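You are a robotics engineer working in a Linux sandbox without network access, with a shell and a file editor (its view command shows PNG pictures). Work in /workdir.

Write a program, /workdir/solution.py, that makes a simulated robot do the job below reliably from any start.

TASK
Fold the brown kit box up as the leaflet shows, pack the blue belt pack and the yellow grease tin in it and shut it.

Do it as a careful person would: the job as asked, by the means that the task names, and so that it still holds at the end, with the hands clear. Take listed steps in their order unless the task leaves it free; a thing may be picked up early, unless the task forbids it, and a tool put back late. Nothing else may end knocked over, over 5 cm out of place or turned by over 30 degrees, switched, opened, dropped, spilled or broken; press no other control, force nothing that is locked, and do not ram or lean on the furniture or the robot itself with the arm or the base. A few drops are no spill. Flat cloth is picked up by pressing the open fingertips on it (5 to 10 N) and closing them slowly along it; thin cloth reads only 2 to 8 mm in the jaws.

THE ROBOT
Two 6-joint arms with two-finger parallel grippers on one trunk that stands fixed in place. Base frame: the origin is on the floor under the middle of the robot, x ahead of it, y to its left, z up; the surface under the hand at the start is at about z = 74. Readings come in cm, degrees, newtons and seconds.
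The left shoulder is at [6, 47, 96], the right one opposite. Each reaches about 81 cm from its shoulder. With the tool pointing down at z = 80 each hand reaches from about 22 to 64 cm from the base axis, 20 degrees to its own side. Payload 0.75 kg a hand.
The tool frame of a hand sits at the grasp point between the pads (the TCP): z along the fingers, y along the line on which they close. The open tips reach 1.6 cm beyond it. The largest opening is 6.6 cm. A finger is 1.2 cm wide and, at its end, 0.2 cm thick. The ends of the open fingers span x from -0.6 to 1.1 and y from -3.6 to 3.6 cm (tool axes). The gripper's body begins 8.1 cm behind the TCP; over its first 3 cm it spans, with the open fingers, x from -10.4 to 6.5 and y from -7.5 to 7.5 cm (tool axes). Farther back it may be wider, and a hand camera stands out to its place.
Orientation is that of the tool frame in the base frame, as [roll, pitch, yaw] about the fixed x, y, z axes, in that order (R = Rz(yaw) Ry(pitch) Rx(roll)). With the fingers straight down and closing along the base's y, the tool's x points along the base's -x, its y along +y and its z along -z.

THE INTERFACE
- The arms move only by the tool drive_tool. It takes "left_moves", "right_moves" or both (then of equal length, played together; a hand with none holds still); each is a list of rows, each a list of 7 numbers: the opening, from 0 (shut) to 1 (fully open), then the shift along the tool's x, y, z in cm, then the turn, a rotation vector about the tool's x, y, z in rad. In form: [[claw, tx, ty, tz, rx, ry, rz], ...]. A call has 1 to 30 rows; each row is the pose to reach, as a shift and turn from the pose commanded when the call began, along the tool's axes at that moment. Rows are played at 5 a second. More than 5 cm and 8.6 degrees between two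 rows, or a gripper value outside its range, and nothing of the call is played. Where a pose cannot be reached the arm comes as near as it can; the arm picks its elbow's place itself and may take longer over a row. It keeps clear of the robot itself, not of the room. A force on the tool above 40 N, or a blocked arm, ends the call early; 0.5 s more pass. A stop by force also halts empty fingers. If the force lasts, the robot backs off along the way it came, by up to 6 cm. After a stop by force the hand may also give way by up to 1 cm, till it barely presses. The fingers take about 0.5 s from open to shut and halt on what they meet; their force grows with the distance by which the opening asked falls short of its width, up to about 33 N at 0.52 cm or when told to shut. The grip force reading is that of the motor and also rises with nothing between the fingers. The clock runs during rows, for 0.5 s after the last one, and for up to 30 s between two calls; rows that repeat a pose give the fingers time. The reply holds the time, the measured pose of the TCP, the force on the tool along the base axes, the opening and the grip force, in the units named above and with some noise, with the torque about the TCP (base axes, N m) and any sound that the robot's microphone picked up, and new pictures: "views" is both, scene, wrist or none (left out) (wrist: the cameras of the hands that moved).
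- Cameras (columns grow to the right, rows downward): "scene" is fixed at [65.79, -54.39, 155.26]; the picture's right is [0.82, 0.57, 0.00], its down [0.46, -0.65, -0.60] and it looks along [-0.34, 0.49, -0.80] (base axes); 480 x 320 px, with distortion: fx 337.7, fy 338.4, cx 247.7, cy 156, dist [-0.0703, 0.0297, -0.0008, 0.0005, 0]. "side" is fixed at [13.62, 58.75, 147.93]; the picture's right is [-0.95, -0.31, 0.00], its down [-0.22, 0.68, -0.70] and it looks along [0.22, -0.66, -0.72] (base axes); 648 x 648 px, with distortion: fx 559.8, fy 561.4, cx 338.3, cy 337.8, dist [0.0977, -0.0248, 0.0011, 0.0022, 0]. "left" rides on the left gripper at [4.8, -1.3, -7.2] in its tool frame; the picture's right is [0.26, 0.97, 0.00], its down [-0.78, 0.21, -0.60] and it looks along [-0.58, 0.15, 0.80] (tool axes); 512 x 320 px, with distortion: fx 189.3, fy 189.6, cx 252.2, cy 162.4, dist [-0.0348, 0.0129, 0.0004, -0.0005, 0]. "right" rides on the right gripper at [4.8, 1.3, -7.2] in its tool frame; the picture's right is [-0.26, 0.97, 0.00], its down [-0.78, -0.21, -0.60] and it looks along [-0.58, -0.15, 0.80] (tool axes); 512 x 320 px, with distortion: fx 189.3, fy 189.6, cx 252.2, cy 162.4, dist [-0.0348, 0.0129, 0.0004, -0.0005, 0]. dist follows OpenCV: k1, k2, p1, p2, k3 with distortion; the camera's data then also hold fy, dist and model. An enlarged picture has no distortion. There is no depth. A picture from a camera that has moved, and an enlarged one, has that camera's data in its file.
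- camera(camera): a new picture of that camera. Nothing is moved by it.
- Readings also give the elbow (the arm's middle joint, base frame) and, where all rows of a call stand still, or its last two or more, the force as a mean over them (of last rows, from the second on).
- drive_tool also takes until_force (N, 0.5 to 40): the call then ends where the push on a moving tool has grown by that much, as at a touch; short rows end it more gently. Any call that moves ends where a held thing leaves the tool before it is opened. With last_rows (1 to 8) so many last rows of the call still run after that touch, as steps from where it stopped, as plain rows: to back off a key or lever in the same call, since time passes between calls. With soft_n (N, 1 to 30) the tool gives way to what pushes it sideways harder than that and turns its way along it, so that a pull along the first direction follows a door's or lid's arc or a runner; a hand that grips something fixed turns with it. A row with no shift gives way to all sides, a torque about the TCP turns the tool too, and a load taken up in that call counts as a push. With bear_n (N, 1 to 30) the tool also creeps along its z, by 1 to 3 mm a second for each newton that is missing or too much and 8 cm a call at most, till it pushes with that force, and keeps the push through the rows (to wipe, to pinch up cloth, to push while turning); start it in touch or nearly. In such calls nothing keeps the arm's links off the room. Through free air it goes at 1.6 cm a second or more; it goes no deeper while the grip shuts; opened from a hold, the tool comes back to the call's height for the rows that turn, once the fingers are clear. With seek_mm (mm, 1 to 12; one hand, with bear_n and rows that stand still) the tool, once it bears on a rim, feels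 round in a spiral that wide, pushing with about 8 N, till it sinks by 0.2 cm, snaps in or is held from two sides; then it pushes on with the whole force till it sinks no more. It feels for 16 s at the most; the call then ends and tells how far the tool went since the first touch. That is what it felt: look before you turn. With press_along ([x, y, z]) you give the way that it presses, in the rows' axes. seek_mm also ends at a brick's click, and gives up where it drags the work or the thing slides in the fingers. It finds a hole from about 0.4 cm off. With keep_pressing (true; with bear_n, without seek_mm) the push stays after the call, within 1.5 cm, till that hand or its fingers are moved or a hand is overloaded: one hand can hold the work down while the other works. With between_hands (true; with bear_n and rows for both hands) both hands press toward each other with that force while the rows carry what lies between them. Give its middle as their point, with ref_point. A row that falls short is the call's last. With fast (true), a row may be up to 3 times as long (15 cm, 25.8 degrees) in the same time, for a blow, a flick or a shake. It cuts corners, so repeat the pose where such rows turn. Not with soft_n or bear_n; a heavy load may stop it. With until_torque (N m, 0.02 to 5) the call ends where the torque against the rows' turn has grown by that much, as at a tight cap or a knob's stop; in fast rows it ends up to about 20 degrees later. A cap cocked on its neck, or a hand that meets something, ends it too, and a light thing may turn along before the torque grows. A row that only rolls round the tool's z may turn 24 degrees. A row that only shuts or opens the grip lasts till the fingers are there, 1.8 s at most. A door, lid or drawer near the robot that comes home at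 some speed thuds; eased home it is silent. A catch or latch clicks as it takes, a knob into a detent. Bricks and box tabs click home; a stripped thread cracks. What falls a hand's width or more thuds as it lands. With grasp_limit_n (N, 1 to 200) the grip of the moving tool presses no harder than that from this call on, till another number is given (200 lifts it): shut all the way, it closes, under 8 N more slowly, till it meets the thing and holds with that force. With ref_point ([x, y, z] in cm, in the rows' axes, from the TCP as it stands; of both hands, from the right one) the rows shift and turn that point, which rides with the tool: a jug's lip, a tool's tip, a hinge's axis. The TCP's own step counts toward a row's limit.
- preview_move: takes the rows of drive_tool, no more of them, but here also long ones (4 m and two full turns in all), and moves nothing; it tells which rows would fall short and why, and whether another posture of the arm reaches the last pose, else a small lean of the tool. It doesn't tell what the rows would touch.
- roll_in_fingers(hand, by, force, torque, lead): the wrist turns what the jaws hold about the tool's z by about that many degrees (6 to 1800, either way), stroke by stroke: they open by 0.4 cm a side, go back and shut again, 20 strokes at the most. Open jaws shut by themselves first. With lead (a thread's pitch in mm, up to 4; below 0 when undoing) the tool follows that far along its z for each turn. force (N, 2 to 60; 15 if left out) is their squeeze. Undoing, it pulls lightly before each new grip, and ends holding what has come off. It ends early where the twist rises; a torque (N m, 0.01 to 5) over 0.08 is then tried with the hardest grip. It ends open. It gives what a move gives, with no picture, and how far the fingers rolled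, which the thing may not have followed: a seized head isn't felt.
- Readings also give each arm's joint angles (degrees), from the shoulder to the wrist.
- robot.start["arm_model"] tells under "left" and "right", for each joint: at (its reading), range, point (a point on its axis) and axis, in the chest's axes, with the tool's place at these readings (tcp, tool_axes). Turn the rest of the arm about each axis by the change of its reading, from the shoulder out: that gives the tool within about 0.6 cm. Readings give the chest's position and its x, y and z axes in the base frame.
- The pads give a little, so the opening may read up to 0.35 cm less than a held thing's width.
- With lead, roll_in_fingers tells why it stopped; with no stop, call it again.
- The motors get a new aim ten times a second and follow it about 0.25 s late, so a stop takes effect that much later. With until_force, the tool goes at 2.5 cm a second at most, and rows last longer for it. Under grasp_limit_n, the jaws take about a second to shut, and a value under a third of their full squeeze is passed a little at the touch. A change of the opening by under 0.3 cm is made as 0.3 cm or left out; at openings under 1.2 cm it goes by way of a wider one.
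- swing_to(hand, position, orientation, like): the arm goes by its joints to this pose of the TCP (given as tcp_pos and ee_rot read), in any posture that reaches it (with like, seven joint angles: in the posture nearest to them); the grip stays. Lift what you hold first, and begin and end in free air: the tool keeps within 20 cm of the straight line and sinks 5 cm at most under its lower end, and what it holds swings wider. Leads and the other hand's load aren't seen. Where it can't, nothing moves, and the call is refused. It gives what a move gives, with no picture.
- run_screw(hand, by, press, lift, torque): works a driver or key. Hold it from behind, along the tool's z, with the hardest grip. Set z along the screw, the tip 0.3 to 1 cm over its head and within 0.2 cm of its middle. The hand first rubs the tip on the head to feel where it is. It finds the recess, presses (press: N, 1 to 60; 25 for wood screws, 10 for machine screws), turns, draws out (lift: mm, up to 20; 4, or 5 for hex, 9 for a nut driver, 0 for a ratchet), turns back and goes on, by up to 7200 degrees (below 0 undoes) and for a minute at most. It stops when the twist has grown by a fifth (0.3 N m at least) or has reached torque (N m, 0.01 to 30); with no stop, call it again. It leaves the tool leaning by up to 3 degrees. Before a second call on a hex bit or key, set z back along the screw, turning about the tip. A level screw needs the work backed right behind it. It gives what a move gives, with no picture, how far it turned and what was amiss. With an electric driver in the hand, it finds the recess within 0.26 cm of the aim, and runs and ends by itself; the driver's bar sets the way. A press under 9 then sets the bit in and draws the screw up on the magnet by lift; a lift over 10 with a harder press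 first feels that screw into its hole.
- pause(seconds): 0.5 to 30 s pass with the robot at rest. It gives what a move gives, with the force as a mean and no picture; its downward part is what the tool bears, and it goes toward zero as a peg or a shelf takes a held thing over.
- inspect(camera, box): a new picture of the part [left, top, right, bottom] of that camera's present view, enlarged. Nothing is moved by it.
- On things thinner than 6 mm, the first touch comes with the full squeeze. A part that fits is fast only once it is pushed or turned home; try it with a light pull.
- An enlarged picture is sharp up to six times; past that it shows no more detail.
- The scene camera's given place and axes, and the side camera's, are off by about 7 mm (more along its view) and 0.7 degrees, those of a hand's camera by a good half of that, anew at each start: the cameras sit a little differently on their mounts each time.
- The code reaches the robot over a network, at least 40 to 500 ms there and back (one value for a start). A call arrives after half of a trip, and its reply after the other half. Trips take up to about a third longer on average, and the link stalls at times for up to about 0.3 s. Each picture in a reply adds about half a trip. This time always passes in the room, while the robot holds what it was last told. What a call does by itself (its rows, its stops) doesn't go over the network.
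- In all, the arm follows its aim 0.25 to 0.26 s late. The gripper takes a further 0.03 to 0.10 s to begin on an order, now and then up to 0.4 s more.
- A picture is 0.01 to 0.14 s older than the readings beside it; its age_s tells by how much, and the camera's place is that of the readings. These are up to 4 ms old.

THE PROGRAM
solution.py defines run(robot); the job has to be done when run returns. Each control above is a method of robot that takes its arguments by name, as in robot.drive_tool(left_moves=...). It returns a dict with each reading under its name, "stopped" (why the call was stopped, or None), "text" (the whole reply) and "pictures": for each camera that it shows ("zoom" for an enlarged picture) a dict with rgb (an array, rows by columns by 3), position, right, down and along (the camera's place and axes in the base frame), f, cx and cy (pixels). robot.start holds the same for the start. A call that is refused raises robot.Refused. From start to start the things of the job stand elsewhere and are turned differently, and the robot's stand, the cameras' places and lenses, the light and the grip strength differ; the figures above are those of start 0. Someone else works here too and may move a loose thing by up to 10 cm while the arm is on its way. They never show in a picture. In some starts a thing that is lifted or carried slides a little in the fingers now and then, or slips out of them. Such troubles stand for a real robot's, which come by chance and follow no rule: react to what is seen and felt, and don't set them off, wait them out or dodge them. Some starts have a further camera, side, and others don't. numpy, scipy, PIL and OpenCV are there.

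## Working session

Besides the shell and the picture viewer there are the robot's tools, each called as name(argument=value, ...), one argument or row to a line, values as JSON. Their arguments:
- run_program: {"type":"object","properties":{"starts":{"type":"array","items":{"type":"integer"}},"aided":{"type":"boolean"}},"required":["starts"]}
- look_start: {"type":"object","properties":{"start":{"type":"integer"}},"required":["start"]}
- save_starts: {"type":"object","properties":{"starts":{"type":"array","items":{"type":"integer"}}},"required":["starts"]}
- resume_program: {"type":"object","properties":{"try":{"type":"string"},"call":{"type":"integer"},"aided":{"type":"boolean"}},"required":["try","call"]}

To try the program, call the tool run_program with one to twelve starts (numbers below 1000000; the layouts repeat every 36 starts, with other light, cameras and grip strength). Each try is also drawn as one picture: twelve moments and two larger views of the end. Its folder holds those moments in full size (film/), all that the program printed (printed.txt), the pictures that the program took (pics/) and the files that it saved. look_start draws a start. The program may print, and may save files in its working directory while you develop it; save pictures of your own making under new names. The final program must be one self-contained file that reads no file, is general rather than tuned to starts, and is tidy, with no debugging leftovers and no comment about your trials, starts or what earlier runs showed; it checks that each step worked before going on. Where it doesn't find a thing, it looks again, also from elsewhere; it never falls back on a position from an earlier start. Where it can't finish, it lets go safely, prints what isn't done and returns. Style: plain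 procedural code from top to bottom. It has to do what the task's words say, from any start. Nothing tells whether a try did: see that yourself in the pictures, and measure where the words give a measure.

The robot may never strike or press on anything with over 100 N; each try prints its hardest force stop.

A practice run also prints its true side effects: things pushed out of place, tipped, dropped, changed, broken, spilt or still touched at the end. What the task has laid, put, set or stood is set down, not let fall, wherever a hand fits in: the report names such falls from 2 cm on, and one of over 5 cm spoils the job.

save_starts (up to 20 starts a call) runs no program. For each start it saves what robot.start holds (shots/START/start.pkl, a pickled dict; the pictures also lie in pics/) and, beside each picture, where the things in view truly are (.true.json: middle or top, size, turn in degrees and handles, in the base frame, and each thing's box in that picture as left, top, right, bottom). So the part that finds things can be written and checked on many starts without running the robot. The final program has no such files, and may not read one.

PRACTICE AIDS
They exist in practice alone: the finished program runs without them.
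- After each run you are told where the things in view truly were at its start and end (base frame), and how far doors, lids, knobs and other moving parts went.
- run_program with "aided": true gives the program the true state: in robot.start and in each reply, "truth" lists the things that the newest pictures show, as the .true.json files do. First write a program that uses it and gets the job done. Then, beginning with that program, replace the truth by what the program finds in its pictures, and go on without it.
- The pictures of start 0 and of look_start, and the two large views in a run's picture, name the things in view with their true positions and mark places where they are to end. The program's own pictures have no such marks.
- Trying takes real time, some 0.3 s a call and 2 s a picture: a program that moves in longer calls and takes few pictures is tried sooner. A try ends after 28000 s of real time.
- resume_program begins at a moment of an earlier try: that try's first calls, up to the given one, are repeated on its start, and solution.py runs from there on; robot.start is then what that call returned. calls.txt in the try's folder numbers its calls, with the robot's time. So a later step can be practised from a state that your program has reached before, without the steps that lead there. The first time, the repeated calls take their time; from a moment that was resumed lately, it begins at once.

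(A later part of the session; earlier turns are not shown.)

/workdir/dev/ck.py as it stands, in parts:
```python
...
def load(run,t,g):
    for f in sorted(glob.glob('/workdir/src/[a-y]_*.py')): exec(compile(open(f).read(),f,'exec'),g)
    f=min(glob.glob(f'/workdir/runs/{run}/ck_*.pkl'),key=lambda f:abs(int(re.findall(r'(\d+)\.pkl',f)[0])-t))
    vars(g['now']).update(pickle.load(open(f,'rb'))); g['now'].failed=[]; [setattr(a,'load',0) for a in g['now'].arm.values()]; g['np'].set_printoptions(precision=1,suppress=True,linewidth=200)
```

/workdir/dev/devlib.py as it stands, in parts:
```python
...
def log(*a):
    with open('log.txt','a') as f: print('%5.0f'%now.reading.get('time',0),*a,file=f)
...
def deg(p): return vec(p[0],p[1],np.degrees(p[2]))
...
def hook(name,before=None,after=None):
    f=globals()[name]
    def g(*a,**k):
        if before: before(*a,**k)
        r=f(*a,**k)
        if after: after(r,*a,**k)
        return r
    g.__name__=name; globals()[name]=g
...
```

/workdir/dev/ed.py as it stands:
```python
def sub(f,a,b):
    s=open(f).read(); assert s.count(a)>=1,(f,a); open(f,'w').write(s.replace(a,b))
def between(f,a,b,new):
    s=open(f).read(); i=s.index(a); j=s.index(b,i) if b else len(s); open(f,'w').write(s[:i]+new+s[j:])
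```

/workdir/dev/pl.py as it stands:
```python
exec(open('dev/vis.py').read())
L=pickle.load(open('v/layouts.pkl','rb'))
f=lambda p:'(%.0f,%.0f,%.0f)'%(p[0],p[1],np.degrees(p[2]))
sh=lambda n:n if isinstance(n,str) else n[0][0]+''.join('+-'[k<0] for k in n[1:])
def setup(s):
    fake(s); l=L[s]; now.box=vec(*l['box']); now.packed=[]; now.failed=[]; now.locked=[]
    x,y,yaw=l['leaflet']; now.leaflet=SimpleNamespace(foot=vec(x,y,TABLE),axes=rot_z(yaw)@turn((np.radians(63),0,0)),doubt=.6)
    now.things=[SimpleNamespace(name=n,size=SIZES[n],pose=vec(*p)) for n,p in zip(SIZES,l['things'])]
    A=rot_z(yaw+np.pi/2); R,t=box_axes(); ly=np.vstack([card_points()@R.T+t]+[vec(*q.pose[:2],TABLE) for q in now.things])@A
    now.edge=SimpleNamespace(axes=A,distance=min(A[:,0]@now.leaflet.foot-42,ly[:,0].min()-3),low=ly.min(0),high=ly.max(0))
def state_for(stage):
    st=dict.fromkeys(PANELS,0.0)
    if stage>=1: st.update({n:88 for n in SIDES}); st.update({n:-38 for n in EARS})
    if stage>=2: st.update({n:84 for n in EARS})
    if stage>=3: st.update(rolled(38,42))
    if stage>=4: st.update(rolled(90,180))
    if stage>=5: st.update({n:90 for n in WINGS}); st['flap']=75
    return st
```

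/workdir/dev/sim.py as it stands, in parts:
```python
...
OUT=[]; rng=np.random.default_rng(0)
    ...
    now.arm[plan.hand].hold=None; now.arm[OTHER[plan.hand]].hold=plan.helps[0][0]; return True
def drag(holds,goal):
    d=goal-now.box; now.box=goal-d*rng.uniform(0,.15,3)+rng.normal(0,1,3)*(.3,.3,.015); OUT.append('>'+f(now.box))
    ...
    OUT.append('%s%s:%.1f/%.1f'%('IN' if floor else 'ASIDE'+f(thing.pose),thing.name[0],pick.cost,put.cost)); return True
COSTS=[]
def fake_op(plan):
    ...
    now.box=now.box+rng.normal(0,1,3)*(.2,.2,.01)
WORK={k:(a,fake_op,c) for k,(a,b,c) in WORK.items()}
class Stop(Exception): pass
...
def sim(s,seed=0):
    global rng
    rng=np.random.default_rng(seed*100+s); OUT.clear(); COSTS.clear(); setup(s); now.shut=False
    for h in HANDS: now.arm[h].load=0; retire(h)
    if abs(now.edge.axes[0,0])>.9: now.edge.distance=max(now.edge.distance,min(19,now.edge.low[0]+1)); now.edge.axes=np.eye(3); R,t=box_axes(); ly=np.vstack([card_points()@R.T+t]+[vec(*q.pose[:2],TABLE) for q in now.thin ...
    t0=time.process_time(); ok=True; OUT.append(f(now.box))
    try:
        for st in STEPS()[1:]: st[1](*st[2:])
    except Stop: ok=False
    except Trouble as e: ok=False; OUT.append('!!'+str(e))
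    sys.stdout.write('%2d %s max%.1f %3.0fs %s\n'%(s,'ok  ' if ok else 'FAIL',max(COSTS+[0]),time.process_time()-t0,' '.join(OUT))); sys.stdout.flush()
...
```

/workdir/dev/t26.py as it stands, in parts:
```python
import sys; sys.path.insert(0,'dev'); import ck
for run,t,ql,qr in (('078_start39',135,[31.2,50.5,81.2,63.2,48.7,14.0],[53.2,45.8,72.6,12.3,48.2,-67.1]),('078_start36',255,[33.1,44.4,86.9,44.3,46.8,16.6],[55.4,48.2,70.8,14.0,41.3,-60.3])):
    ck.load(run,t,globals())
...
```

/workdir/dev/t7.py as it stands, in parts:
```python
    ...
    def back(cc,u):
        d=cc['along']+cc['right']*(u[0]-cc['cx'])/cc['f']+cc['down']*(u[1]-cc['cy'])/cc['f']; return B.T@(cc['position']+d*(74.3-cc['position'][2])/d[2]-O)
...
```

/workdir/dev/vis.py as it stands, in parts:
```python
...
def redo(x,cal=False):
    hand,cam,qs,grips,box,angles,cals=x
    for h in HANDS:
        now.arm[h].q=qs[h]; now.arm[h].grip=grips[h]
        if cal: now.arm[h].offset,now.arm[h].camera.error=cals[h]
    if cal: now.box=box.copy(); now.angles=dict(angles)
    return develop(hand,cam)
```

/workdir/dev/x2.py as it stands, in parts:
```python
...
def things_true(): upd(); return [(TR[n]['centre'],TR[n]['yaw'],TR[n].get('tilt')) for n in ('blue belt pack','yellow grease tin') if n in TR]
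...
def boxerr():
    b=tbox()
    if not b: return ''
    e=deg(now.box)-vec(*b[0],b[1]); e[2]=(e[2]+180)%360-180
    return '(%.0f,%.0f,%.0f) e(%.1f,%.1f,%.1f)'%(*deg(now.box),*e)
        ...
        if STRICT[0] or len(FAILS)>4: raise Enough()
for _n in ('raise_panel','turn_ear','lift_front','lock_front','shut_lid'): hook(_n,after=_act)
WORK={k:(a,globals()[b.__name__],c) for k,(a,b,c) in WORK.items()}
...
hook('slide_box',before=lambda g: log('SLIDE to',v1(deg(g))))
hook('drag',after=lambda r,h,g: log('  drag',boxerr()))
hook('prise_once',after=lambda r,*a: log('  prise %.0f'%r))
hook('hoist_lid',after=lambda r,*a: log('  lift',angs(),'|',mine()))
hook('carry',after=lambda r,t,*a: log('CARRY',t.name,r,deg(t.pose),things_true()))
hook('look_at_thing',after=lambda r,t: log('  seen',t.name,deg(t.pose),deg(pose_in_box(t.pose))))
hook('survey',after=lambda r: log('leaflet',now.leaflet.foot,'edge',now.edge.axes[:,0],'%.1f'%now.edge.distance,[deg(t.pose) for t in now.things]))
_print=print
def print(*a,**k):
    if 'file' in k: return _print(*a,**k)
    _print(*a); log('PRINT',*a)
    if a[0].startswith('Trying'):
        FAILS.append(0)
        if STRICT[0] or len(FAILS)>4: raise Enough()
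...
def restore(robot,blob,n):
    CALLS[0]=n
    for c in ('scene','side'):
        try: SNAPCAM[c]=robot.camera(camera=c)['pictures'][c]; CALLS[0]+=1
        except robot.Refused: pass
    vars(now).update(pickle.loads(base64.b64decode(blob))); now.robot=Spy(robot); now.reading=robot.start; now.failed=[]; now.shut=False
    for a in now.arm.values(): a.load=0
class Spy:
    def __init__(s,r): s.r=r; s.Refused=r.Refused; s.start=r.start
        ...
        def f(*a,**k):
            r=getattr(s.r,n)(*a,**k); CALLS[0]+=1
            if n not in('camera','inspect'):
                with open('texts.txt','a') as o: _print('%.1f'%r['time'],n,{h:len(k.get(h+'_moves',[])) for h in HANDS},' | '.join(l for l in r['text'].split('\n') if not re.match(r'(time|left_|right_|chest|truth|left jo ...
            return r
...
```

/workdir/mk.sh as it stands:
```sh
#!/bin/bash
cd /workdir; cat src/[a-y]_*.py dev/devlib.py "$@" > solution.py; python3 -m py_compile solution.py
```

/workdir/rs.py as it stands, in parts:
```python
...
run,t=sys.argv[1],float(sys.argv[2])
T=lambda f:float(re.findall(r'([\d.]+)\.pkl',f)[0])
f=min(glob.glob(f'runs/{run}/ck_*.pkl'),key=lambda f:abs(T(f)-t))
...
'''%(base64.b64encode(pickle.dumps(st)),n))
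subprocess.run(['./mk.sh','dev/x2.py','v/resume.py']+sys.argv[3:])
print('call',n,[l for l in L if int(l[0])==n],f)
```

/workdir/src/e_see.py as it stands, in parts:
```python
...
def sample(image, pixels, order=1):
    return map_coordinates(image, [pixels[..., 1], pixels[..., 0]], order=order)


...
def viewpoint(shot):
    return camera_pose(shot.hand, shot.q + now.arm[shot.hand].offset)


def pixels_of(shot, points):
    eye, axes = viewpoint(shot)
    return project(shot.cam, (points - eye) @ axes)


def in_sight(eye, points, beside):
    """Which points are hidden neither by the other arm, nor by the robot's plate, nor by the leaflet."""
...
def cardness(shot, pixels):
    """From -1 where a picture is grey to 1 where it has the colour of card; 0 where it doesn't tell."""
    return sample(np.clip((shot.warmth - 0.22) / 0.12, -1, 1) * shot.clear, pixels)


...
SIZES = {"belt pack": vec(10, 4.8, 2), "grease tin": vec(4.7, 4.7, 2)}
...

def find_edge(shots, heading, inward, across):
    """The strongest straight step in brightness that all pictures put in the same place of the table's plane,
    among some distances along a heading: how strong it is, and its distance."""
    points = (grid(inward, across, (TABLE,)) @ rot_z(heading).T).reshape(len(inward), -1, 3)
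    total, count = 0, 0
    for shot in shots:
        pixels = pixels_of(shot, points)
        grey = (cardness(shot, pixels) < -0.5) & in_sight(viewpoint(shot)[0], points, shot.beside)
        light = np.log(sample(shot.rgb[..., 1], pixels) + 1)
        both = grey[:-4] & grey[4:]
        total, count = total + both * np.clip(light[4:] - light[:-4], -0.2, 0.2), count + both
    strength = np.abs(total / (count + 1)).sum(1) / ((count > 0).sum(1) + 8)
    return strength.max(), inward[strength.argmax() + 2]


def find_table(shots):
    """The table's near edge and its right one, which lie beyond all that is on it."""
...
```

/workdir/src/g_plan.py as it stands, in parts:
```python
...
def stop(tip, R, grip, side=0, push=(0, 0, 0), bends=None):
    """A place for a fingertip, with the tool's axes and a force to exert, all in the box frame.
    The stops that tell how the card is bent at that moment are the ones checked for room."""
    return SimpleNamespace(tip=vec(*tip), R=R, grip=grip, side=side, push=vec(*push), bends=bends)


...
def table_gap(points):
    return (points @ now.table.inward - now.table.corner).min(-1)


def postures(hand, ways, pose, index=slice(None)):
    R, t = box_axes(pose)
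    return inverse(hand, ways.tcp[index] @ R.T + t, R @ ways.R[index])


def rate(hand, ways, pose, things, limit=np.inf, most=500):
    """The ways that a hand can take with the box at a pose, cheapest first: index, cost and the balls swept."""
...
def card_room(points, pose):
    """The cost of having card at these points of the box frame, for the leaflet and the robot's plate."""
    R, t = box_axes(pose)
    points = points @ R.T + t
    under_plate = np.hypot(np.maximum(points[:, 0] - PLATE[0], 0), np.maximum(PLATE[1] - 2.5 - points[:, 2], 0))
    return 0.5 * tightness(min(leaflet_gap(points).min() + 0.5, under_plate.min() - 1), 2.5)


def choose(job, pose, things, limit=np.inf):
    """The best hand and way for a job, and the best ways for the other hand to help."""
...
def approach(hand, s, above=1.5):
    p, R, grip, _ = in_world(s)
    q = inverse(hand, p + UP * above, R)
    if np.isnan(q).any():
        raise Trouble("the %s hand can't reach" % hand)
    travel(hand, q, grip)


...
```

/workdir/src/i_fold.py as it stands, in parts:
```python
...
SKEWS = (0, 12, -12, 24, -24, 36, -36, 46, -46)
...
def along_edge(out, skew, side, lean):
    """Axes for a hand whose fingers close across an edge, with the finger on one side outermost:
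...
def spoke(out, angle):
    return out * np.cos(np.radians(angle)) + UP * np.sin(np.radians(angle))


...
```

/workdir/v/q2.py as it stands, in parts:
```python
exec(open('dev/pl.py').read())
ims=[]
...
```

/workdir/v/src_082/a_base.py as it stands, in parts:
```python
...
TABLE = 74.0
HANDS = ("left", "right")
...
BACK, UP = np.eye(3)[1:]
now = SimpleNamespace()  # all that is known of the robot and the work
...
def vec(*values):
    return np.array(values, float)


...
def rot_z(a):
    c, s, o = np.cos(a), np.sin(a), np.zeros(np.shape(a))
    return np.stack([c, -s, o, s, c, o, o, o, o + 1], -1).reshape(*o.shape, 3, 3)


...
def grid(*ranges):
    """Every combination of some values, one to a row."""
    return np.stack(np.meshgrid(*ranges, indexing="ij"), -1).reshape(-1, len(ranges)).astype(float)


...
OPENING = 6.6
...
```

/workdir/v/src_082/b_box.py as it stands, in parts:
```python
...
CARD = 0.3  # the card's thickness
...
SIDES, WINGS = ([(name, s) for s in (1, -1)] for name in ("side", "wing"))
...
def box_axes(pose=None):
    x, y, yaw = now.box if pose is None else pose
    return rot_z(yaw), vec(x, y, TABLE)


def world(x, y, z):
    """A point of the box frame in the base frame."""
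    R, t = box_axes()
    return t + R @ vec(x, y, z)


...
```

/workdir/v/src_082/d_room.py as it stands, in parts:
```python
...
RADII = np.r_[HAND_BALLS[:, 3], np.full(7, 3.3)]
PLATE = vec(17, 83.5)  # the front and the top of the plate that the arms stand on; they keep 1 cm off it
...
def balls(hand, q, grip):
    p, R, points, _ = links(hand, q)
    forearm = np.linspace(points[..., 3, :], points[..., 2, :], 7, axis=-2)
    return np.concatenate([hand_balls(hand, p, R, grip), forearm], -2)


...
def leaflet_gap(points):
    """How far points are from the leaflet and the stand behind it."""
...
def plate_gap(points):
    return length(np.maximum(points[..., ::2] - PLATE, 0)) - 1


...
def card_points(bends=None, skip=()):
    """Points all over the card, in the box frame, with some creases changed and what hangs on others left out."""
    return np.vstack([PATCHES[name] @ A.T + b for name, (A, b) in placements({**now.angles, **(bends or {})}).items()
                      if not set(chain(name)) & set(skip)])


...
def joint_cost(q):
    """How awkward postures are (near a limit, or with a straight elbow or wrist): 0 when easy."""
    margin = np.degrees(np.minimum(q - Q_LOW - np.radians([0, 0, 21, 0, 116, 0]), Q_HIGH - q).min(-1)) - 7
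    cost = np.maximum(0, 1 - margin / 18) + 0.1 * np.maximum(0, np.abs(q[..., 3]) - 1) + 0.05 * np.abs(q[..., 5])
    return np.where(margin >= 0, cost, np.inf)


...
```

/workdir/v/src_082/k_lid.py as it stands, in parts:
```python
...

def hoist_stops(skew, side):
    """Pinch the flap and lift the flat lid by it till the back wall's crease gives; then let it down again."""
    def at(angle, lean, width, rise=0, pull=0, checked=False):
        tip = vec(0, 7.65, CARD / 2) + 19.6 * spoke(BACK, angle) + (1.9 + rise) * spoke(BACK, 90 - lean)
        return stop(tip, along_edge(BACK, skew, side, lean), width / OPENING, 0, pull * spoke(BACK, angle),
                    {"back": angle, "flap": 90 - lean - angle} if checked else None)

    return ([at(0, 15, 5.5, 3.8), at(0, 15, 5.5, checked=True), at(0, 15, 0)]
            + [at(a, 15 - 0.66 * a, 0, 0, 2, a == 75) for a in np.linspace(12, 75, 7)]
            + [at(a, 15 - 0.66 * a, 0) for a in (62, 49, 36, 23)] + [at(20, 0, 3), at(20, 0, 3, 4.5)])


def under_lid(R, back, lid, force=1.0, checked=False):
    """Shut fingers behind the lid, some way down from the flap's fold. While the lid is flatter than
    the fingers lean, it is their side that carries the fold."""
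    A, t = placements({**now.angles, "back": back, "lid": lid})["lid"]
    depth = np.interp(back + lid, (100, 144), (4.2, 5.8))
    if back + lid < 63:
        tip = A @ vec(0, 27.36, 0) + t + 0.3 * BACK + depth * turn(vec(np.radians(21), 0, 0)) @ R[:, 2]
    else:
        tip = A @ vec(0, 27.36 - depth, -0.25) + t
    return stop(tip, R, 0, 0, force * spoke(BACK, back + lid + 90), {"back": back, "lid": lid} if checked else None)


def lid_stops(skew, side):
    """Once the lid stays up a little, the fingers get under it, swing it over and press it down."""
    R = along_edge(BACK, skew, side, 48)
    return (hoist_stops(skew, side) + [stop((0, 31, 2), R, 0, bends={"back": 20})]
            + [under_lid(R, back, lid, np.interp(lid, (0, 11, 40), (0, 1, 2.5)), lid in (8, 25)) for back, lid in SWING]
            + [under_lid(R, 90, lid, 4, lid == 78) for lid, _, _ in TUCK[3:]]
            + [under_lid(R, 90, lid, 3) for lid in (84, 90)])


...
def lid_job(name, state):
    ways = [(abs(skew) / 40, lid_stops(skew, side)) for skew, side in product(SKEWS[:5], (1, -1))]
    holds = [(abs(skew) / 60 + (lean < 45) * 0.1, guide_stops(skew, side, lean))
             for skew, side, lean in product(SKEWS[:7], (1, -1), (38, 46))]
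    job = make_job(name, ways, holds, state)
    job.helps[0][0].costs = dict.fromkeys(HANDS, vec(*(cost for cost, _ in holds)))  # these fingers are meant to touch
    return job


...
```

```bash
cd /workdir; sed -i 's/find_edge(/find_step(/' src/e_see.py; cat dev/ck.py; cat > v/q3.py <<'E'
exec(open('dev/pl.py').read())
import re
ims=[]
for run in ['068_start25','068_start3','068_start32','068_start9','078_start36','078_start39','078_start47','078_start58']:
    S,TR=load(run); 
    T=lambda f:float(re.findall(r'([\d.]+)\.pkl',f)[0])
    st=pickle.load(open(min(glob.glob(f'runs/{run}/ck_*.pkl'),key=T),'rb'))
    now.box,now.leaflet,now.things=st['box'],st['leaflet'],st['things']
    for h in HANDS: now.arm[h].offset,now.arm[h].camera.error=st['arm'][h].offset,st['arm'][h].camera.error
    lf=now.leaflet; now.leaflet=None; shots=[redo(x) for x in S[:22]]; now.leaflet=lf
    t0=time.time(); tb=find_table(shots); print(run,tb.inward[:,0],tb.corner,round(time.time()-t0,1))
    P=grid(np.arange(95,-5,-.4),np.arange(50,-90,-.4),(TABLE,))
    acc=[]
    for sh_ in shots[:10]:
        px=pixels_of(sh_,P); ok=sample(sh_.clear,px,0)>0
        c=np.stack([sample(sh_.rgb[...,k],px) for k in range(3)],-1); c[~ok]=np.nan; acc.append(c)
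    im=np.nan_to_num(np.nanmedian(acc,0)).clip(0,255).astype(np.uint8)
    now.table=tb; g=table_gap(P); im[np.abs(g-2)<.25]=(255,0,0)
    im=im.reshape(250,350,3).copy(); cv2.putText(im,run,(5,20),0,.5,(255,255,0),1); ims.append(im)
cv2.imwrite('v/a.png',np.vstack([np.hstack(ims[i:i+4]) for i in (0,4)])[...,::-1])
E
python3 v/q3.py 2>&1 | grep -v Warn
```

```text
import glob,pickle,re
def load(run,t,g):
    for f in sorted(glob.glob('/workdir/src/[a-y]_*.py')): exec(compile(open(f).read(),f,'exec'),g)
    f=min(glob.glob(f'/workdir/runs/{run}/ck_*.pkl'),key=lambda f:abs(int(re.findall(r'(\d+)\.pkl',f)[0])-t))
    vars(g['now']).update(pickle.load(open(f,'rb'))); g['now'].failed=[]; [setattr(a,'load',0) for a in g['now'].arm.values()]; g['np'].set_printoptions(precision=1,suppress=True,linewidth=200)
  im=np.nan_to_num(np.nanmedian(acc,0)).clip(0,255).astype(np.uint8)
068_start25 [ 1.   -0.01  0.  ] [ 20.23 -48.63] 0.8
068_start3 [1.   0.01 0.  ] [ 12.5  -49.27] 1.1
068_start32 [1.   0.01 0.  ] [ 17.6  -56.19] 1.0
068_start9 [0.68 0.73 0.  ] [ 11.26 -75.79] 1.0
078_start36 [1.   0.04 0.  ] [ 17.46 -49.82] 1.1
078_start39 [1. 0. 0.] [ 13.93 -49.66] 1.1
078_start47 [0.66 0.75 0.  ] [  9.34 -67.35] 1.1
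078_start58 [0.99 0.11 0.  ] [ 16.17 -55.2 ] 1.2
```

View /workdir/v/a.png

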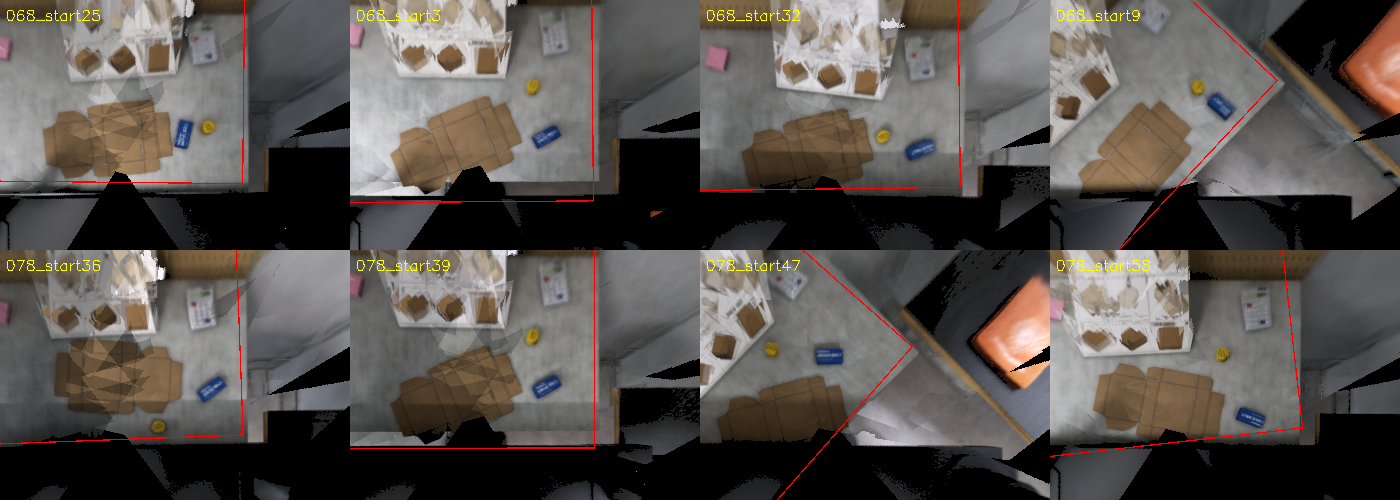

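```bash
cd /workdir; sed -n 78,96p src/e_see.py; python3 - <<'E'
exec(open('dev/ed.py').read())
between('src/e_see.py','def find_step',None,'''def find_step(shots, heading, inward, across):
    """The strongest straight step in brightness that all pictures put in the same place of the table's plane,
    among some distances along a heading: how strong it is, and its distance."""
    points = (grid(inward, across, (TABLE,)) @ rot_z(heading).T).reshape(len(inward), -1, 3)
    total, count = 0, 0
    for shot in shots:
        pixels, eye = pixels_of(shot, points), viewpoint(shot)[0]
        grey = (cardness(shot, pixels) < -0.5) & in_sight(eye, points, shot.beside)
        grey &= points[..., 0] + (eye[0] - points[..., 0]) * (PLATE[1] - 3 - TABLE) / (eye[2] - TABLE) > PLATE[0] + 1
        light = np.log(sample(shot.rgb[..., 1], pixels) + 1)
        both = grey[:-4] & grey[4:]
        total, count = total + both * np.clip(light[4:] - light[:-4], -0.2, 0.2), count + both
    strength = np.abs(total / (count + 1)).sum(1) / ((count > 0).sum(1) + 8)
    return strength.max(), inward[strength.argmax() + 2]


def find_table(shots):
    """The table's near edge and its right one, which lie beyond all that is on it."""
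    def edges(heading):
        ahead, left = (lying @ rot_z(heading))[:, :2].T
        near = find_step(shots, heading, ahead.min() + np.arange(-24, 6, 0.3), left.mean() + np.arange(-45, 25, 2))
        right = find_step(shots, heading + np.pi / 2, left.min() + np.arange(-36, -3, 0.3), np.arange(-20, 12) - ahead.mean() - 15)
        return near[0] + right[0], heading, near[1], right[1], near[0], right[0]

    R, t = box_axes()
    lying = np.vstack([card_points() @ R.T + t] + [vec(*thing.pose[:2], TABLE) for thing in now.things])
    facing = np.arctan2(*now.leaflet.axes[1::-1, 1])
    _, heading, *corner = max(map(edges, facing + np.radians(np.arange(-18, 19, 1.5))))
    print(corner)
    return SimpleNamespace(inward=rot_z(heading)[:, :2], corner=vec(*corner[:2]))
''')
E
python3 v/q3.py 2>&1 | grep -v 'Warn\|nanmed'
```

```text
def in_sight(eye, points, beside):
    """Which points are hidden neither by the other arm, nor by the robot's plate, nor by the leaflet."""
    rays = points - eye
    along = np.maximum(unit(rays) @ (beside - eye).T, 0)
    free = (length(beside - eye) ** 2 - along ** 2 > (RADII + 1) ** 2).all(-1)
    free &= (eye[0] + rays[..., 0] * (PLATE[1] - eye[2]) / rays[..., 2] > PLATE[0]) | (points[..., 2] > PLATE[1])
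    return free & np.all([leaflet_gap(eye + k * rays) > 0 for k in (0.7, 0.85, 1)], 0)


def cardness(shot, pixels):
    """From -1 where a picture is grey to 1 where it has the colour of card; 0 where it doesn't tell."""
    return sample(np.clip((shot.warmth - 0.22) / 0.12, -1, 1) * shot.clear, pixels)


# ---------------------------------------------------------------- seeing the box

REACH = 45  # outlines are drawn this far from the box's middle


[np.float64(20.226109964448145), np.float64(-48.433556601644696), np.float64(0.14020451970230655), np.float64(0.1349464317730495)]
068_start25 [ 1.   -0.01  0.  ] [ 20.23 -48.43] 2.6
[np.float64(22.395369525944936), np.float64(-49.97181158139547), np.float64(0.10033466272478471), np.float64(0.12943898556487904)]
068_start3 [1.   0.01 0.  ] [ 22.4  -49.97] 2.5
[np.float64(17.920538856995357), np.float64(-55.06617139483271), np.float64(0.11544063178004411), np.float64(0.09872795802851517)]
068_start32 [ 1.   -0.01  0.  ] [ 17.92 -55.07] 2.5
[np.float64(11.263759052715386), np.float64(-76.18514948733505), np.float64(0.09020936524238901), np.float64(0.11838870281974474)]
068_start9 [0.68 0.73 0.  ] [ 11.26 -76.19] 2.5
[np.float64(17.46376632407349), np.float64(-50.52098803892611), np.float64(0.10059401154275831), np.float64(0.09568786474920456)]
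078_start36 [1.   0.04 0.  ] [ 17.46 -50.52] 2.6
[np.float64(22.33324343057103), np.float64(-49.46066581370039), np.float64(0.08990769840185604), np.float64(0.1273916253163701)]
078_start39 [1. 0. 0.] [ 22.33 -49.46] 2.5
[np.float64(12.75460490768848), np.float64(-64.41963026316449), np.float64(0.08312885403676122), np.float64(0.12033583952202682)]
078_start47 [0.72 0.7  0.  ] [ 12.75 -64.42] 2.5
[np.float64(18.95709653297039), np.float64(-50.75596677390341), np.float64(0.1269031127790734), np.float64(0.13416056825291542)]
078_start58 [1.   0.01 0.  ] [ 18.96 -50.76] 2.3
```

View /workdir/v/a.png

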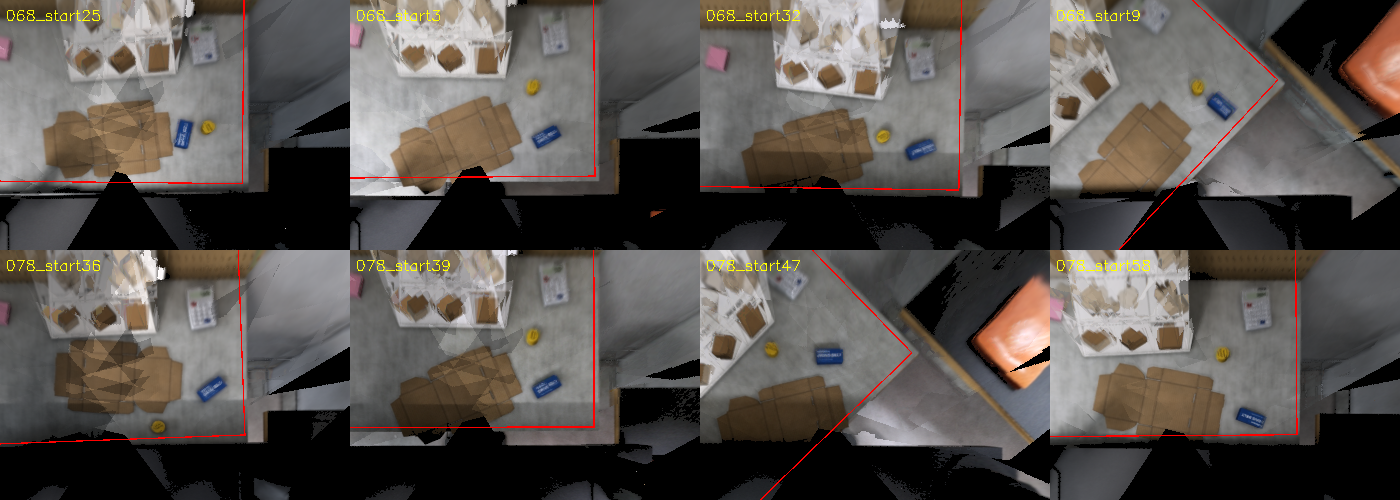

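```bash
cd /workdir; python3 - <<'E'
exec(open('dev/ed.py').read())
between('src/e_see.py','def find_step',None,'''def find_steps(shots, heading, inward, across):
    """Straight steps in brightness that all pictures put in the same place of the table's plane, among some
    distances along a heading: how strong the strongest is, and the distances of the strong ones."""
    points = (grid(inward, across, (TABLE,)) @ rot_z(heading).T).reshape(len(inward), -1, 3)
    total, count = 0, 0
    for shot in shots:
        pixels = pixels_of(shot, points)
        grey = (cardness(shot, pixels) < -0.5) & in_sight(viewpoint(shot)[0], points - (2.5, 0, 0), shot.beside)
        light = np.log(sample(shot.rgb[..., 1], pixels) + 1)
        both = grey[:-4] & grey[4:]
        total, count = total + both * np.clip(light[4:] - light[:-4], -0.2, 0.2), count + both
    strength = np.abs(total / (count + 1)).sum(1) / ((count > 0).sum(1) + 8)
    return strength.max(), inward[2:-2][strength >= 0.65 * strength.max()]


def find_table(shots):
    """The table's near edge, which may lie behind the robot's shadow, and its right one."""
    def edges(heading):
        ahead, left = (lying @ rot_z(heading))[:, :2].T
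        near = find_steps(shots, heading, ahead.min() + np.arange(-24, 7, 0.3), left.mean() + np.arange(-45, 25, 2))
        right = find_steps(shots, heading + np.pi / 2, left.min() + np.arange(-36, -3, 0.3), np.arange(-35, -3) - ahead.mean())
        return near[0] + right[0], heading, near[1].min() + 0.5, right[1].max()

    R, t = box_axes()
    lying = np.vstack([card_points() @ R.T + t] + [vec(*thing.pose[:2], TABLE) for thing in now.things])
    facing = np.arctan2(*now.leaflet.axes[1::-1, 1])
    _, heading, *corner = max(map(edges, facing + np.radians(np.arange(-18, 19, 1.5))))
    return SimpleNamespace(inward=rot_z(heading)[:, :2], corner=vec(*corner))
''')
sub('src/e_see.py','np.arange(-35, -3) - ahead.mean()','np.arange(-25, 7) - ahead.mean()')
sub('dev/x2.py',"'edge',now.edge.axes[:,0],'%.1f'%now.edge.distance","'edge',now.table.inward[:,0],now.table.corner")
sub('dev/x2.py',"hook('drag',after=lambda r,h,g: log('  drag',boxerr()))","hook('drag',after=lambda r,g: r and log('  drag',boxerr())); hook('tow',after=lambda r,g: r and log('  tow',boxerr()))")
sub('dev/x2.py',"hook('carry',after=lambda r,t,*a: log('CARRY',t.name,r,deg(t.pose),things_true()))","hook('carry',after=lambda r,p: log('CARRY',p.job.name,p.hand[0],'%.1f'%p.cost,r,deg(p.job.thing.pose),things_true()))")
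sub('dev/x2.py',"'shut_lid'): hook","'shut_lid','pack'): hook")
sub('dev/x2.py',"now.failed=[]; now.shut=False\n","now.failed=[]; now.shut=False\n    if not hasattr(now,'table'): now.table=SimpleNamespace(inward=now.edge.axes[:,:2],corner=vec(now.edge.distance,-50 if now.edge.axes[0,0]>.9 else -68))\n")
between('dev/pl.py','    A=rot_z(yaw','def state_for','''    diag=abs(np.degrees(yaw)+90)>30
    now.table=SimpleNamespace(inward=rot_z(np.radians(45*diag))[:,:2],corner=vec({9:11,11:12,18:8,27:20}[s],{9:-76,11:-65,18:-66,27:-68}[s]) if diag else vec(max(18,x-45),-50))
''')
s=open('dev/sim.py').read()
a=s.index('def drag(');b=s.index('COSTS=[]')
s=s[:a]+'''def approach(*a): pass
def follow(*a,**k): pass
def play(*a,**k): pass
def line(*a,**k): pass
def jaws(h): return 1
def touch_down(*a): return True
_drag,_tow=drag,tow
def drag(goal):
    d=goal-now.box
    if not _drag(goal): OUT.append('nodrag'); return False
    now.box=goal-d*rng.uniform(0,.15,3)+rng.normal(0,1,3)*(.3,.3,.015); OUT.append('D'+f(now.box)); return True
def tow(goal):
    if not _tow(goal): OUT.extend(['notow']*any(now.angles[n] for n in SIDES)); return False
    now.box=goal+rng.normal(0,1,3)*(.3,.3,.02); OUT.append('T'+f(now.box)); return True
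def carry(plan):
    thing=plan.job.thing; x,y,yaw=plan.job.work.poses[plan.index]; thing.pose=vec(*world(x,y,0)[:2],yaw+now.box[2])
    OUT.append('%s%s%s:%.1f'%('IN' if abs(x)+abs(y)<5 else 'ASIDE'+f(thing.pose),thing.name[0],plan.hand[0].upper(),plan.cost)); return True
'''+s[b:]
s=s.replace("WORK={k:(a,fake_op,c)","WORK={k:(a,b if k in SIZES else fake_op,c)")
a=s.index("    if abs(now.edge");b=s.index("    t0=time")
s=s[:a]+s[b:]
open('dev/sim.py','w').write(s)
E
python3 v/q3.py 2>&1 | grep -v 'Warn\|nanmed'; (python3 dev/sim.py 0 0 1 22 > v/s1.txt 2>&1 & python3 dev/sim.py 0 6 9 10 > v/s2.txt 2>&1; wait); cat v/s1.txt v/s2.txt
```

```text
068_start25 [ 1.   -0.01  0.  ] [ 18.03 -48.13] 2.1
068_start3 [ 1.   -0.02  0.  ] [ 22.96 -47.71] 2.1
068_start32 [ 1.   -0.01  0.  ] [ 18.12 -54.17] 2.5
068_start9 [0.68 0.73 0.  ] [ 10.86 -74.99] 2.0
078_start36 [1.   0.04 0.  ] [ 17.06 -49.92] 2.0
078_start39 [1.   0.03 0.  ] [ 22.15 -50.21] 2.2
078_start47 [0.72 0.7  0.  ] [ 12.65 -63.82] 2.2
078_start58 [1.   0.01 0.  ] [ 17.96 -49.56] 2.2
 0 ok   max2.2 152s (44,8,176) D(36,5,212) s-L:1.2 T(39,3,201) s+R:2.2 e++R:-0.0 e--L:1.2 T(42,4,195) e+-L:1.3 ASIDE(52,-40,0)bR:0.1 ASIDE(34,-40,135)gR:0.3 T(34,-2,171) e-+R:0.9 topL:0.6 T(42,1,197) frontL:2.0 T(45,19,168) w+L:1.5 T(42,21,177) flapR:1.5 T(35,16,164) w-R:1.9 T(37,-3,198) INbR:0.9 INgR:0.5 lidR:0.9
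 1 ok   max2.3  81s (40,12,7) s-R:2.2 T(35,10,13) s+L:1.6 e++L:0.4 e--R:1.3 T(39,9,-2) e-+L:0.9 ASIDE(46,-40,0)bR:0.3 ASIDE(48,-28,45)gR:0.0 T(33,-3,-9) e+-R:0.9 topR:-0.1 T(40,-2,1) frontR:2.2 T(43,-10,14) w+L:1.4 flapL:1.6 T(44,-15,26) w-R:2.3 INbR:1.2 INgR:0.3 T(41,15,-12) lidL:1.4
22 ok   max3.3  65s (32,0,-10) s+R:1.8 T(35,-1,30) s-R:2.6 e--R:0.8 e++L:1.3 T(30,-0,-7) e+-R:0.9 T(36,-1,-4) e-+L:1.8 topR:0.7 T(39,0,6) frontR:3.3 T(41,-5,17) w+L:1.5 flapL:2.0 T(43,-8,17) w-R:2.9 INbR:1.8 INgR:0.7 T(35,19,-17) lidL:1.3
 6 ok   max2.8  85s (39,19,6) s+L:2.2 T(42,8,-6) s-R:2.1 e-+L:1.0 e++L:1.0 T(35,7,14) e--R:1.0 ASIDE(52,-40,0)bR:0.2 ASIDE(38,-36,0)gR:0.2 T(30,-2,-6) e+-R:0.9 topR:-0.1 T(36,0,-29) frontR:2.3 T(43,-8,16) w+L:1.5 flapL:1.7 w-R:2.8 INbR:1.0 INgR:0.6 T(42,4,-12) lidL:0.9
 9 FAIL max3.0  85s (36,12,47) s+L:1.5 T(39,3,24) s-R:2.2 e--R:0.2 e++L:1.4 e-+L:2.2 T(31,4,-22) e+-R:1.1 T(34,5,-13) topR:1.2 T(39,-1,3) frontR:3.0 T(41,-5,17) w+L:1.5 flapL:1.9 T(47,-2,37) w-R:2.9 T(41,-6,30) INbR:1.6 INgR:1.4 !!there is no room to work on the lid
10 ok   max2.3  97s (39,17,-6) D(37,14,11) s+L:1.7 T(36,16,-38) s-L:2.3 e-+L:0.9 e++L:1.7 T(32,7,-64) e+-R:1.5 ASIDE(52,-40,0)bR:0.3 ASIDE(38,-36,0)gR:0.4 T(43,0,-17) e--R:1.4 topR:-0.2 frontR:1.1 T(49,-12,43) w+L:1.0 flapL:1.6 T(45,-16,27) w-R:2.3 INbR:1.3 INgR:0.3 T(41,4,-12) lidL:1.0
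```

```bash
cd /workdir; cat > v/q1.py <<'E'
exec(open('dev/pl.py').read())
setup(9); now.things=[]
for h in HANDS: now.arm[h].load=0; now.arm[h].hold=None
now.angles=state_for(5)
job=lid_job('lid',now.angles)
for pose in [(38,0,0),(36,-4,0),(38,-4,10),(36,-6,-15),(34,-2,-15),(42,-6,10),(30,0,-10)]:
    pose=vec(pose[0],pose[1],np.radians(pose[2])); R,t=box_axes(pose)
    print(f(pose),'card',card_room(job.card,pose).round(2))
    for hand,ways in (('left',job.work),('right',job.helps[0][0])):
        q=postures(hand,ways,pose); jc=joint_cost(q); sw=balls(hand,q,ways.grip)
        pg=(plate_gap(sw)-RADII).min((2)); lg=(leaflet_gap(sw)-RADII).min((2))
        i,c,_=rate(hand,ways,pose,[])
        b=np.argsort(np.nan_to_num(jc,posinf=9).sum(1)+np.minimum(ways.costs[hand],9))[0]
        print('  ',hand,'rated',len(i),c[:3].round(2),'way',b,'card %.1f'%ways.costs[hand][b],'jc',jc[b].round(1),'leaf',lg[b].round(0),'plate %.1f'%pg[b].min())
        if hand=='left' and not len(i): print(np.degrees(q[b]).round(0))
    p=choose(job,pose,[]); print('  ->',p.hand,round(p.cost,2))
E
python3 v/q1.py | head -70
```

```text
(38,0,0) card 0.0
   left rated 0 [] way 2 card 0.3 jc [ 0. inf  0.  0.  0.  0.] leaf [ 6. nan -0. 14. 21. 21.] plate nan
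[[ 21.  29. 110.  24.  49.   2.]
 [ 52.  nan  nan  nan  nan  nan]
 [  1.  37. 115.  56.  61. -48.]
 [ 23.  22. 110.  61.  59. -21.]
 [ 37.  31.  92.  60.  55.  -4.]
 [ 41.  43.  84.  64.  49.  -7.]]
   right rated 19 [0.12 0.17 0.28] way 3 card 0.0 jc [0.1 0.1 0.1] leaf [36. 43. 37.] plate 12.9
  -> None inf
(36,-4,0) card 0.0
   left rated 0 [] way 2 card 0.3 jc [0.  inf 0.1 0.  0.  0. ] leaf [10. nan  3. 18. 25. 25.] plate nan
[[ 27.  29. 111.  26.  47.   7.]
 [ 56.  nan  nan  nan  nan  nan]
 [  7.  35. 119.  63.  57. -49.]
 [ 30.  22. 110.  64.  55. -18.]
 [ 42.  33.  89.  60.  51.  -0.]
 [ 46.  45.  80.  64.  47.  -2.]]
   right rated 19 [0.09 0.16 0.28] way 3 card 0.0 jc [0.1 0.1 0.1] leaf [40. 47. 41.] plate 10.9
  -> None inf
(38,-4,10) card 0.0
   left rated 0 [] way 2 card 0.3 jc [0.  inf 0.1 0.  0.  0. ] leaf [11. nan  6. 18. 24. 23.] plate nan
[[ 30.  25. 119.  31.  40.  13.]
 [ 54.  nan  nan  nan  nan  nan]
 [  8.  30. 133.  78.  50. -58.]
 [ 32.  17. 118.  72.  46. -17.]
 [ 43.  30.  93.  64.  42.   3.]
 [ 46.  44.  83.  68.  39.   0.]]
   right rated 22 [0.07 0.12 0.17] way 3 card 0.0 jc [0.1 0.1 0.1] leaf [38. 45. 39.] plate 15.5
  -> None inf
(36,-6,-15) card 0.0
   left rated 0 [] way 0 card 0.0 jc [0.  inf 0.  0.  0.  0.1] leaf [10. nan  1. 17. 27. 28.] plate nan
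[[ 28.  35.  98.  21.  46.  -1.]
 [ 61.  nan  nan  nan  nan  nan]
 [ 10.  42. 100.  58.  61. -45.]
 [ 30.  30.  96.  59.  57. -20.]
 [ 44.  36.  82.  57.  51.  -5.]
 [ 48.  47.  75.  61.  45.  -7.]]
   right rated 20 [0.3  0.36 0.43] way 11 card 0.2 jc [0.1 0.1 0.1] leaf [42. 50. 43.] plate 9.7
  -> None inf
(34,-2,-15) card 0.0
   left rated 0 [] way 0 card 0.0 jc [0. 1. 0. 0. 0. 0.] leaf [ 9. 34.  0. 16. 26. 26.] plate 12.4
[[ 25.  30. 107.  22.  42.  -7.]
 [ 60.  51.  35. -27. 118.  38.]
 [  5.  40. 106.  57.  61. -51.]
 [ 26.  24. 106.  60.  57. -26.]
 [ 42.  29.  95.  61.  50. -12.]
 [ 47.  40.  89.  67.  43. -17.]]
   right rated 15 [0.39 0.43 0.49] way 11 card 0.2 jc [0.2 0.1 0.2] leaf [41. 48. 41.] plate 7.9
  -> None inf
(42,-6,10) card 0.0
   left rated 0 [] way 2 card 0.3 jc [0.  inf 0.1 0.  0.  0.4] leaf [10. nan  4. 17. 22. 22.] plate nan
[[ 29.  30. 109.  28.  45.  17.]
 [ 52.  nan  nan  nan  nan  nan]
 [ 11.  33. 124.  76.  51. -50.]
 [ 32.  24. 107.  67.  48. -12.]
 [ 41.  38.  80.  58.  46.  10.]
 [ 45.  51.  68.  60.  43.  10.]]
   right rated 21 [0.06 0.11 0.17] way 3 card 0.0 jc [0.1 0.1 0.1] leaf [38. 45. 39.] plate 19.4
  -> None inf
(30,0,-10) card 0.05
   left rated 0 [] way 0 card 0.0 jc [0.2 0.6 0.1 0.  0.  0.1] leaf [11. 36.  3. 18. 27. 27.] plate 8.3
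[[ 25.  21. 125.  27.  33.  -8.]
 [ 63.  39.  57. -21. 111.  50.]
 [  1.  32. 125.  64.  55. -63.]
 [ 27.  14. 123.  67.  50. -32.]
 [ 45.  20. 110.  68.  41. -16.]
 [ 50.  33. 104.  79.  35. -25.]]
   right rated 14 [0.38 0.42 0.49] way 11 card 0.2 jc [0.2 0.1 0.2] leaf [42. 49. 42.] plate 5.5
  -> None inf
```

```bash
cd /workdir; python3 - <<'E'
exec(open('dev/ed.py').read())
between('src/k_lid.py','def hoist_stops','def under_lid','''def hoist_stops(skew, side, follows):
    """Pinch the flap and lift the flat lid by it till the back wall's crease gives; then let it down again.
    The less the hand's lean follows the lid, the more the flap is bent back."""
    def at(angle, width, rise=0, pull=0, checked=False):
        lean = 15 - follows * angle
        tip = vec(0, 7.65, CARD / 2) + 19.6 * spoke(BACK, angle) + (1.9 + rise) * spoke(BACK, 90 - lean)
        return stop(tip, along_edge(BACK, skew, side, lean), width / OPENING, 0, pull * spoke(BACK, angle),
                    {"back": angle, "flap": 90 - lean - angle} if checked else None)

    return ([at(0, 5.5, 3.8), at(0, 5.5, checked=True), at(0, 0)]
            + [at(a, 0, 0, 2, a == 75) for a in np.linspace(12, 75, 7)]
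            + [at(a, 0) for a in (62, 49, 36, 23)] + [at(20, 3), at(20, 3, 4.5)])


''')
sub('src/k_lid.py','def lid_stops(skew, side):','def lid_stops(skew, side, follows):')
sub('src/k_lid.py','(hoist_stops(skew, side) +','(hoist_stops(skew, side, follows) +')
sub('src/k_lid.py','''    ways = [(abs(skew) / 40, lid_stops(skew, side)) for skew, side in product(SKEWS[:5], (1, -1))]''','''    ways = [(abs(skew) / 40 + 2 - 3 * follows, lid_stops(skew, side, follows))
            for skew, side, follows in product(SKEWS[:5], (1, -1), (0.66, 0.5, 0.35))]''')
E
python3 v/q1.py | grep -e '->' -e card.0..$; ./mk.sh dev/x2.py; (python3 dev/sim.py 0 9 11 18 27 7 28 > v/s1.txt 2>&1 &  python3 dev/sim.py 0 2 5 13 17 19 32 > v/s2.txt 2>&1; wait); cat v/s1.txt v/s2.txt
```

```text
(38,0,0) card 0.0
  -> None inf
(36,-4,0) card 0.0
  -> None inf
(38,-4,10) card 0.0
  -> None inf
(36,-6,-15) card 0.0
  -> left 2.35
(34,-2,-15) card 0.0
  -> None inf
(42,-6,10) card 0.0
  -> None inf
  -> left 2.95
 9 FAIL max2.2  92s (36,12,47) s+L:1.5 T(39,4,26) s-R:2.2 e--R:0.2 e++L:1.2 T(40,4,9) e-+L:1.0 T(32,-1,-12) e+-R:1.0 T(36,0,-5) topR:1.7 T(42,-3,-11) frontR:1.7 T(47,-4,57) w+L:1.0 T(46,-5,51) flapL:2.2 T(50,8,111) w-R:2.1 T(43,-8,138) !!there is no room to work on the belt pack
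11 FAIL max1.8  58s (28,11,14) s+L:1.8 !!there is no room to work on the side
18 FAIL max2.7  62s (34,13,31) s+L:2.3 T(37,5,36) s-R:2.1 e--R:0.3 e++L:1.2 T(30,-2,-4) e+-R:1.0 T(33,-8,-18) e-+L:1.1 T(35,-4,2) topR:0.8 T(38,-7,9) frontR:2.7 w+L:1.7 flapL:2.1 T(39,-13,-1) w-R:2.6 INbR:1.8 T(32,-1,2) INgL:1.5 !!there is no room to work on the lid
27 ok   max2.9  69s (31,18,56) s+L:1.4 T(39,14,31) s-R:2.9 e++L:1.3 T(41,15,12) e-+L:1.5 T(30,19,15) e+-L:2.3 T(35,7,7) e--R:2.2 T(33,11,10) topR:1.5 T(35,12,29) frontR:2.9 T(57,10,112) w+L:1.0 w-R:2.0 T(59,13,107) flapR:2.0 T(35,6,141) INbR:2.3 INgR:1.7 T(39,3,189) T(42,0,197) lidR:1.2
 7 ok   max2.4  79s (36,14,-154) s-L:1.6 T(39,6,-155) s+R:2.4 e++R:0.4 e--L:1.3 T(42,6,-163) e+-L:1.5 T(30,2,-193) e-+R:1.0 topL:0.6 T(38,4,-148) frontL:2.3 T(49,12,-223) w-R:1.0 flapR:1.6 T(50,16,-235) w+L:2.1 T(44,-11,-260) INbR:1.7 INgR:0.5 T(46,-16,-176) lidR:0.9
28 ok   max2.6  68s (39,17,-175) D(36,14,-172) s-L:1.6 T(40,13,-226) s+L:2.0 e+-L:0.8 T(37,4,-219) e-+R:1.1 T(34,7,-206) e--L:1.4 T(48,-2,-263) e++L:2.6 T(42,7,-225) topL:1.0 T(41,1,-237) frontL:2.5 T(53,9,-238) w+L:0.9 flapR:1.8 w-R:1.2 T(39,-5,-237) INbR:1.4 INgR:0.5 T(46,-7,-178) lidR:1.1
 2 ok   max2.3  66s (26,1,20) D(33,1,38) s+L:1.1 T(36,-2,44) s-R:1.9 e--R:0.4 e++L:1.0 T(35,2,-10) e-+L:0.9 e+-R:1.7 topR:-0.1 T(40,-0,5) frontR:2.2 T(45,-17,36) w-R:1.4 w+L:1.9 flapL:2.3 INbR:1.4 INgR:0.4 T(38,13,-14) lidL:1.0
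 5 ok   max2.7  49s (32,-2,-26) s+R:1.7 T(42,10,-11) s-L:2.2 e-+L:0.8 e++L:1.7 T(38,-4,-4) e--R:1.2 e+-R:1.5 topR:0.0 T(40,-1,1) frontR:2.2 T(40,-7,8) w+L:1.6 flapL:2.0 T(40,-15,-3) w-R:2.7 INbR:1.1 INgR:0.0 T(36,1,-22) lidL:1.0
13 ok   max3.1  43s (34,7,34) s+L:1.3 T(35,7,37) s-R:2.3 e++L:0.9 e--R:1.3 T(37,9,1) e-+L:1.0 T(33,2,-21) e+-R:1.1 topR:-0.0 frontR:2.2 T(40,-5,15) w+L:1.5 flapL:2.0 T(33,-3,-17) w-L:3.1 INbR:1.1 INgR:0.3 lidL:2.3
17 ok   max3.0  42s (33,4,17) s+L:1.5 T(34,6,24) s-R:3.0 e--R:0.8 e++L:1.2 T(35,-2,-10) e+-R:0.9 e-+L:1.0 topR:0.4 T(40,-3,-3) frontR:2.4 T(40,-6,14) w+L:1.5 flapL:1.9 T(40,-9,-7) w-R:2.6 INbR:1.2 INgR:0.3 T(35,0,-21) lidL:1.0
19 ok   max2.4  53s (38,5,-9) D(34,6,24) s+L:1.3 T(41,7,-5) s-R:2.0 e-+L:1.0 e--R:1.4 e++L:1.7 T(35,-1,-22) e+-R:0.9 topR:-0.2 frontR:2.1 T(40,-5,10) w+L:1.7 flapL:2.0 T(36,-9,-27) w-L:2.4 INbR:1.3 INgR:0.1 T(33,-1,-28) lidL:1.0
32 ok   max3.6  44s (35,1,15) s+L:1.7 T(41,2,-3) s-L:1.9 e-+L:0.6 e--R:0.8 T(30,1,-2) e++L:1.0 e+-R:1.1 topR:-0.1 T(34,-2,-20) frontR:2.7 T(37,-7,6) w+L:1.9 flapL:2.2 T(33,-7,-26) w-L:3.6 INbR:1.1 INgR:0.1 lidL:2.3
```

```bash
cd /workdir; ./mk.sh dev/x2.py; mkdir -p v/frozen; rm -rf v/frozen/*; cp -r src dev v/frozen/; ln -s /workdir/shots v/frozen/shots; ln -s /workdir/v v/frozen/v; (cd v/frozen; nohup nice python3 dev/sim.py 0 3 4 8 12 14 15 16 20 21 23 24 25 26 29 30 31 33 34 35 > /workdir/v/s3.txt 2>&1 &)
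```

```text
(no output)
```

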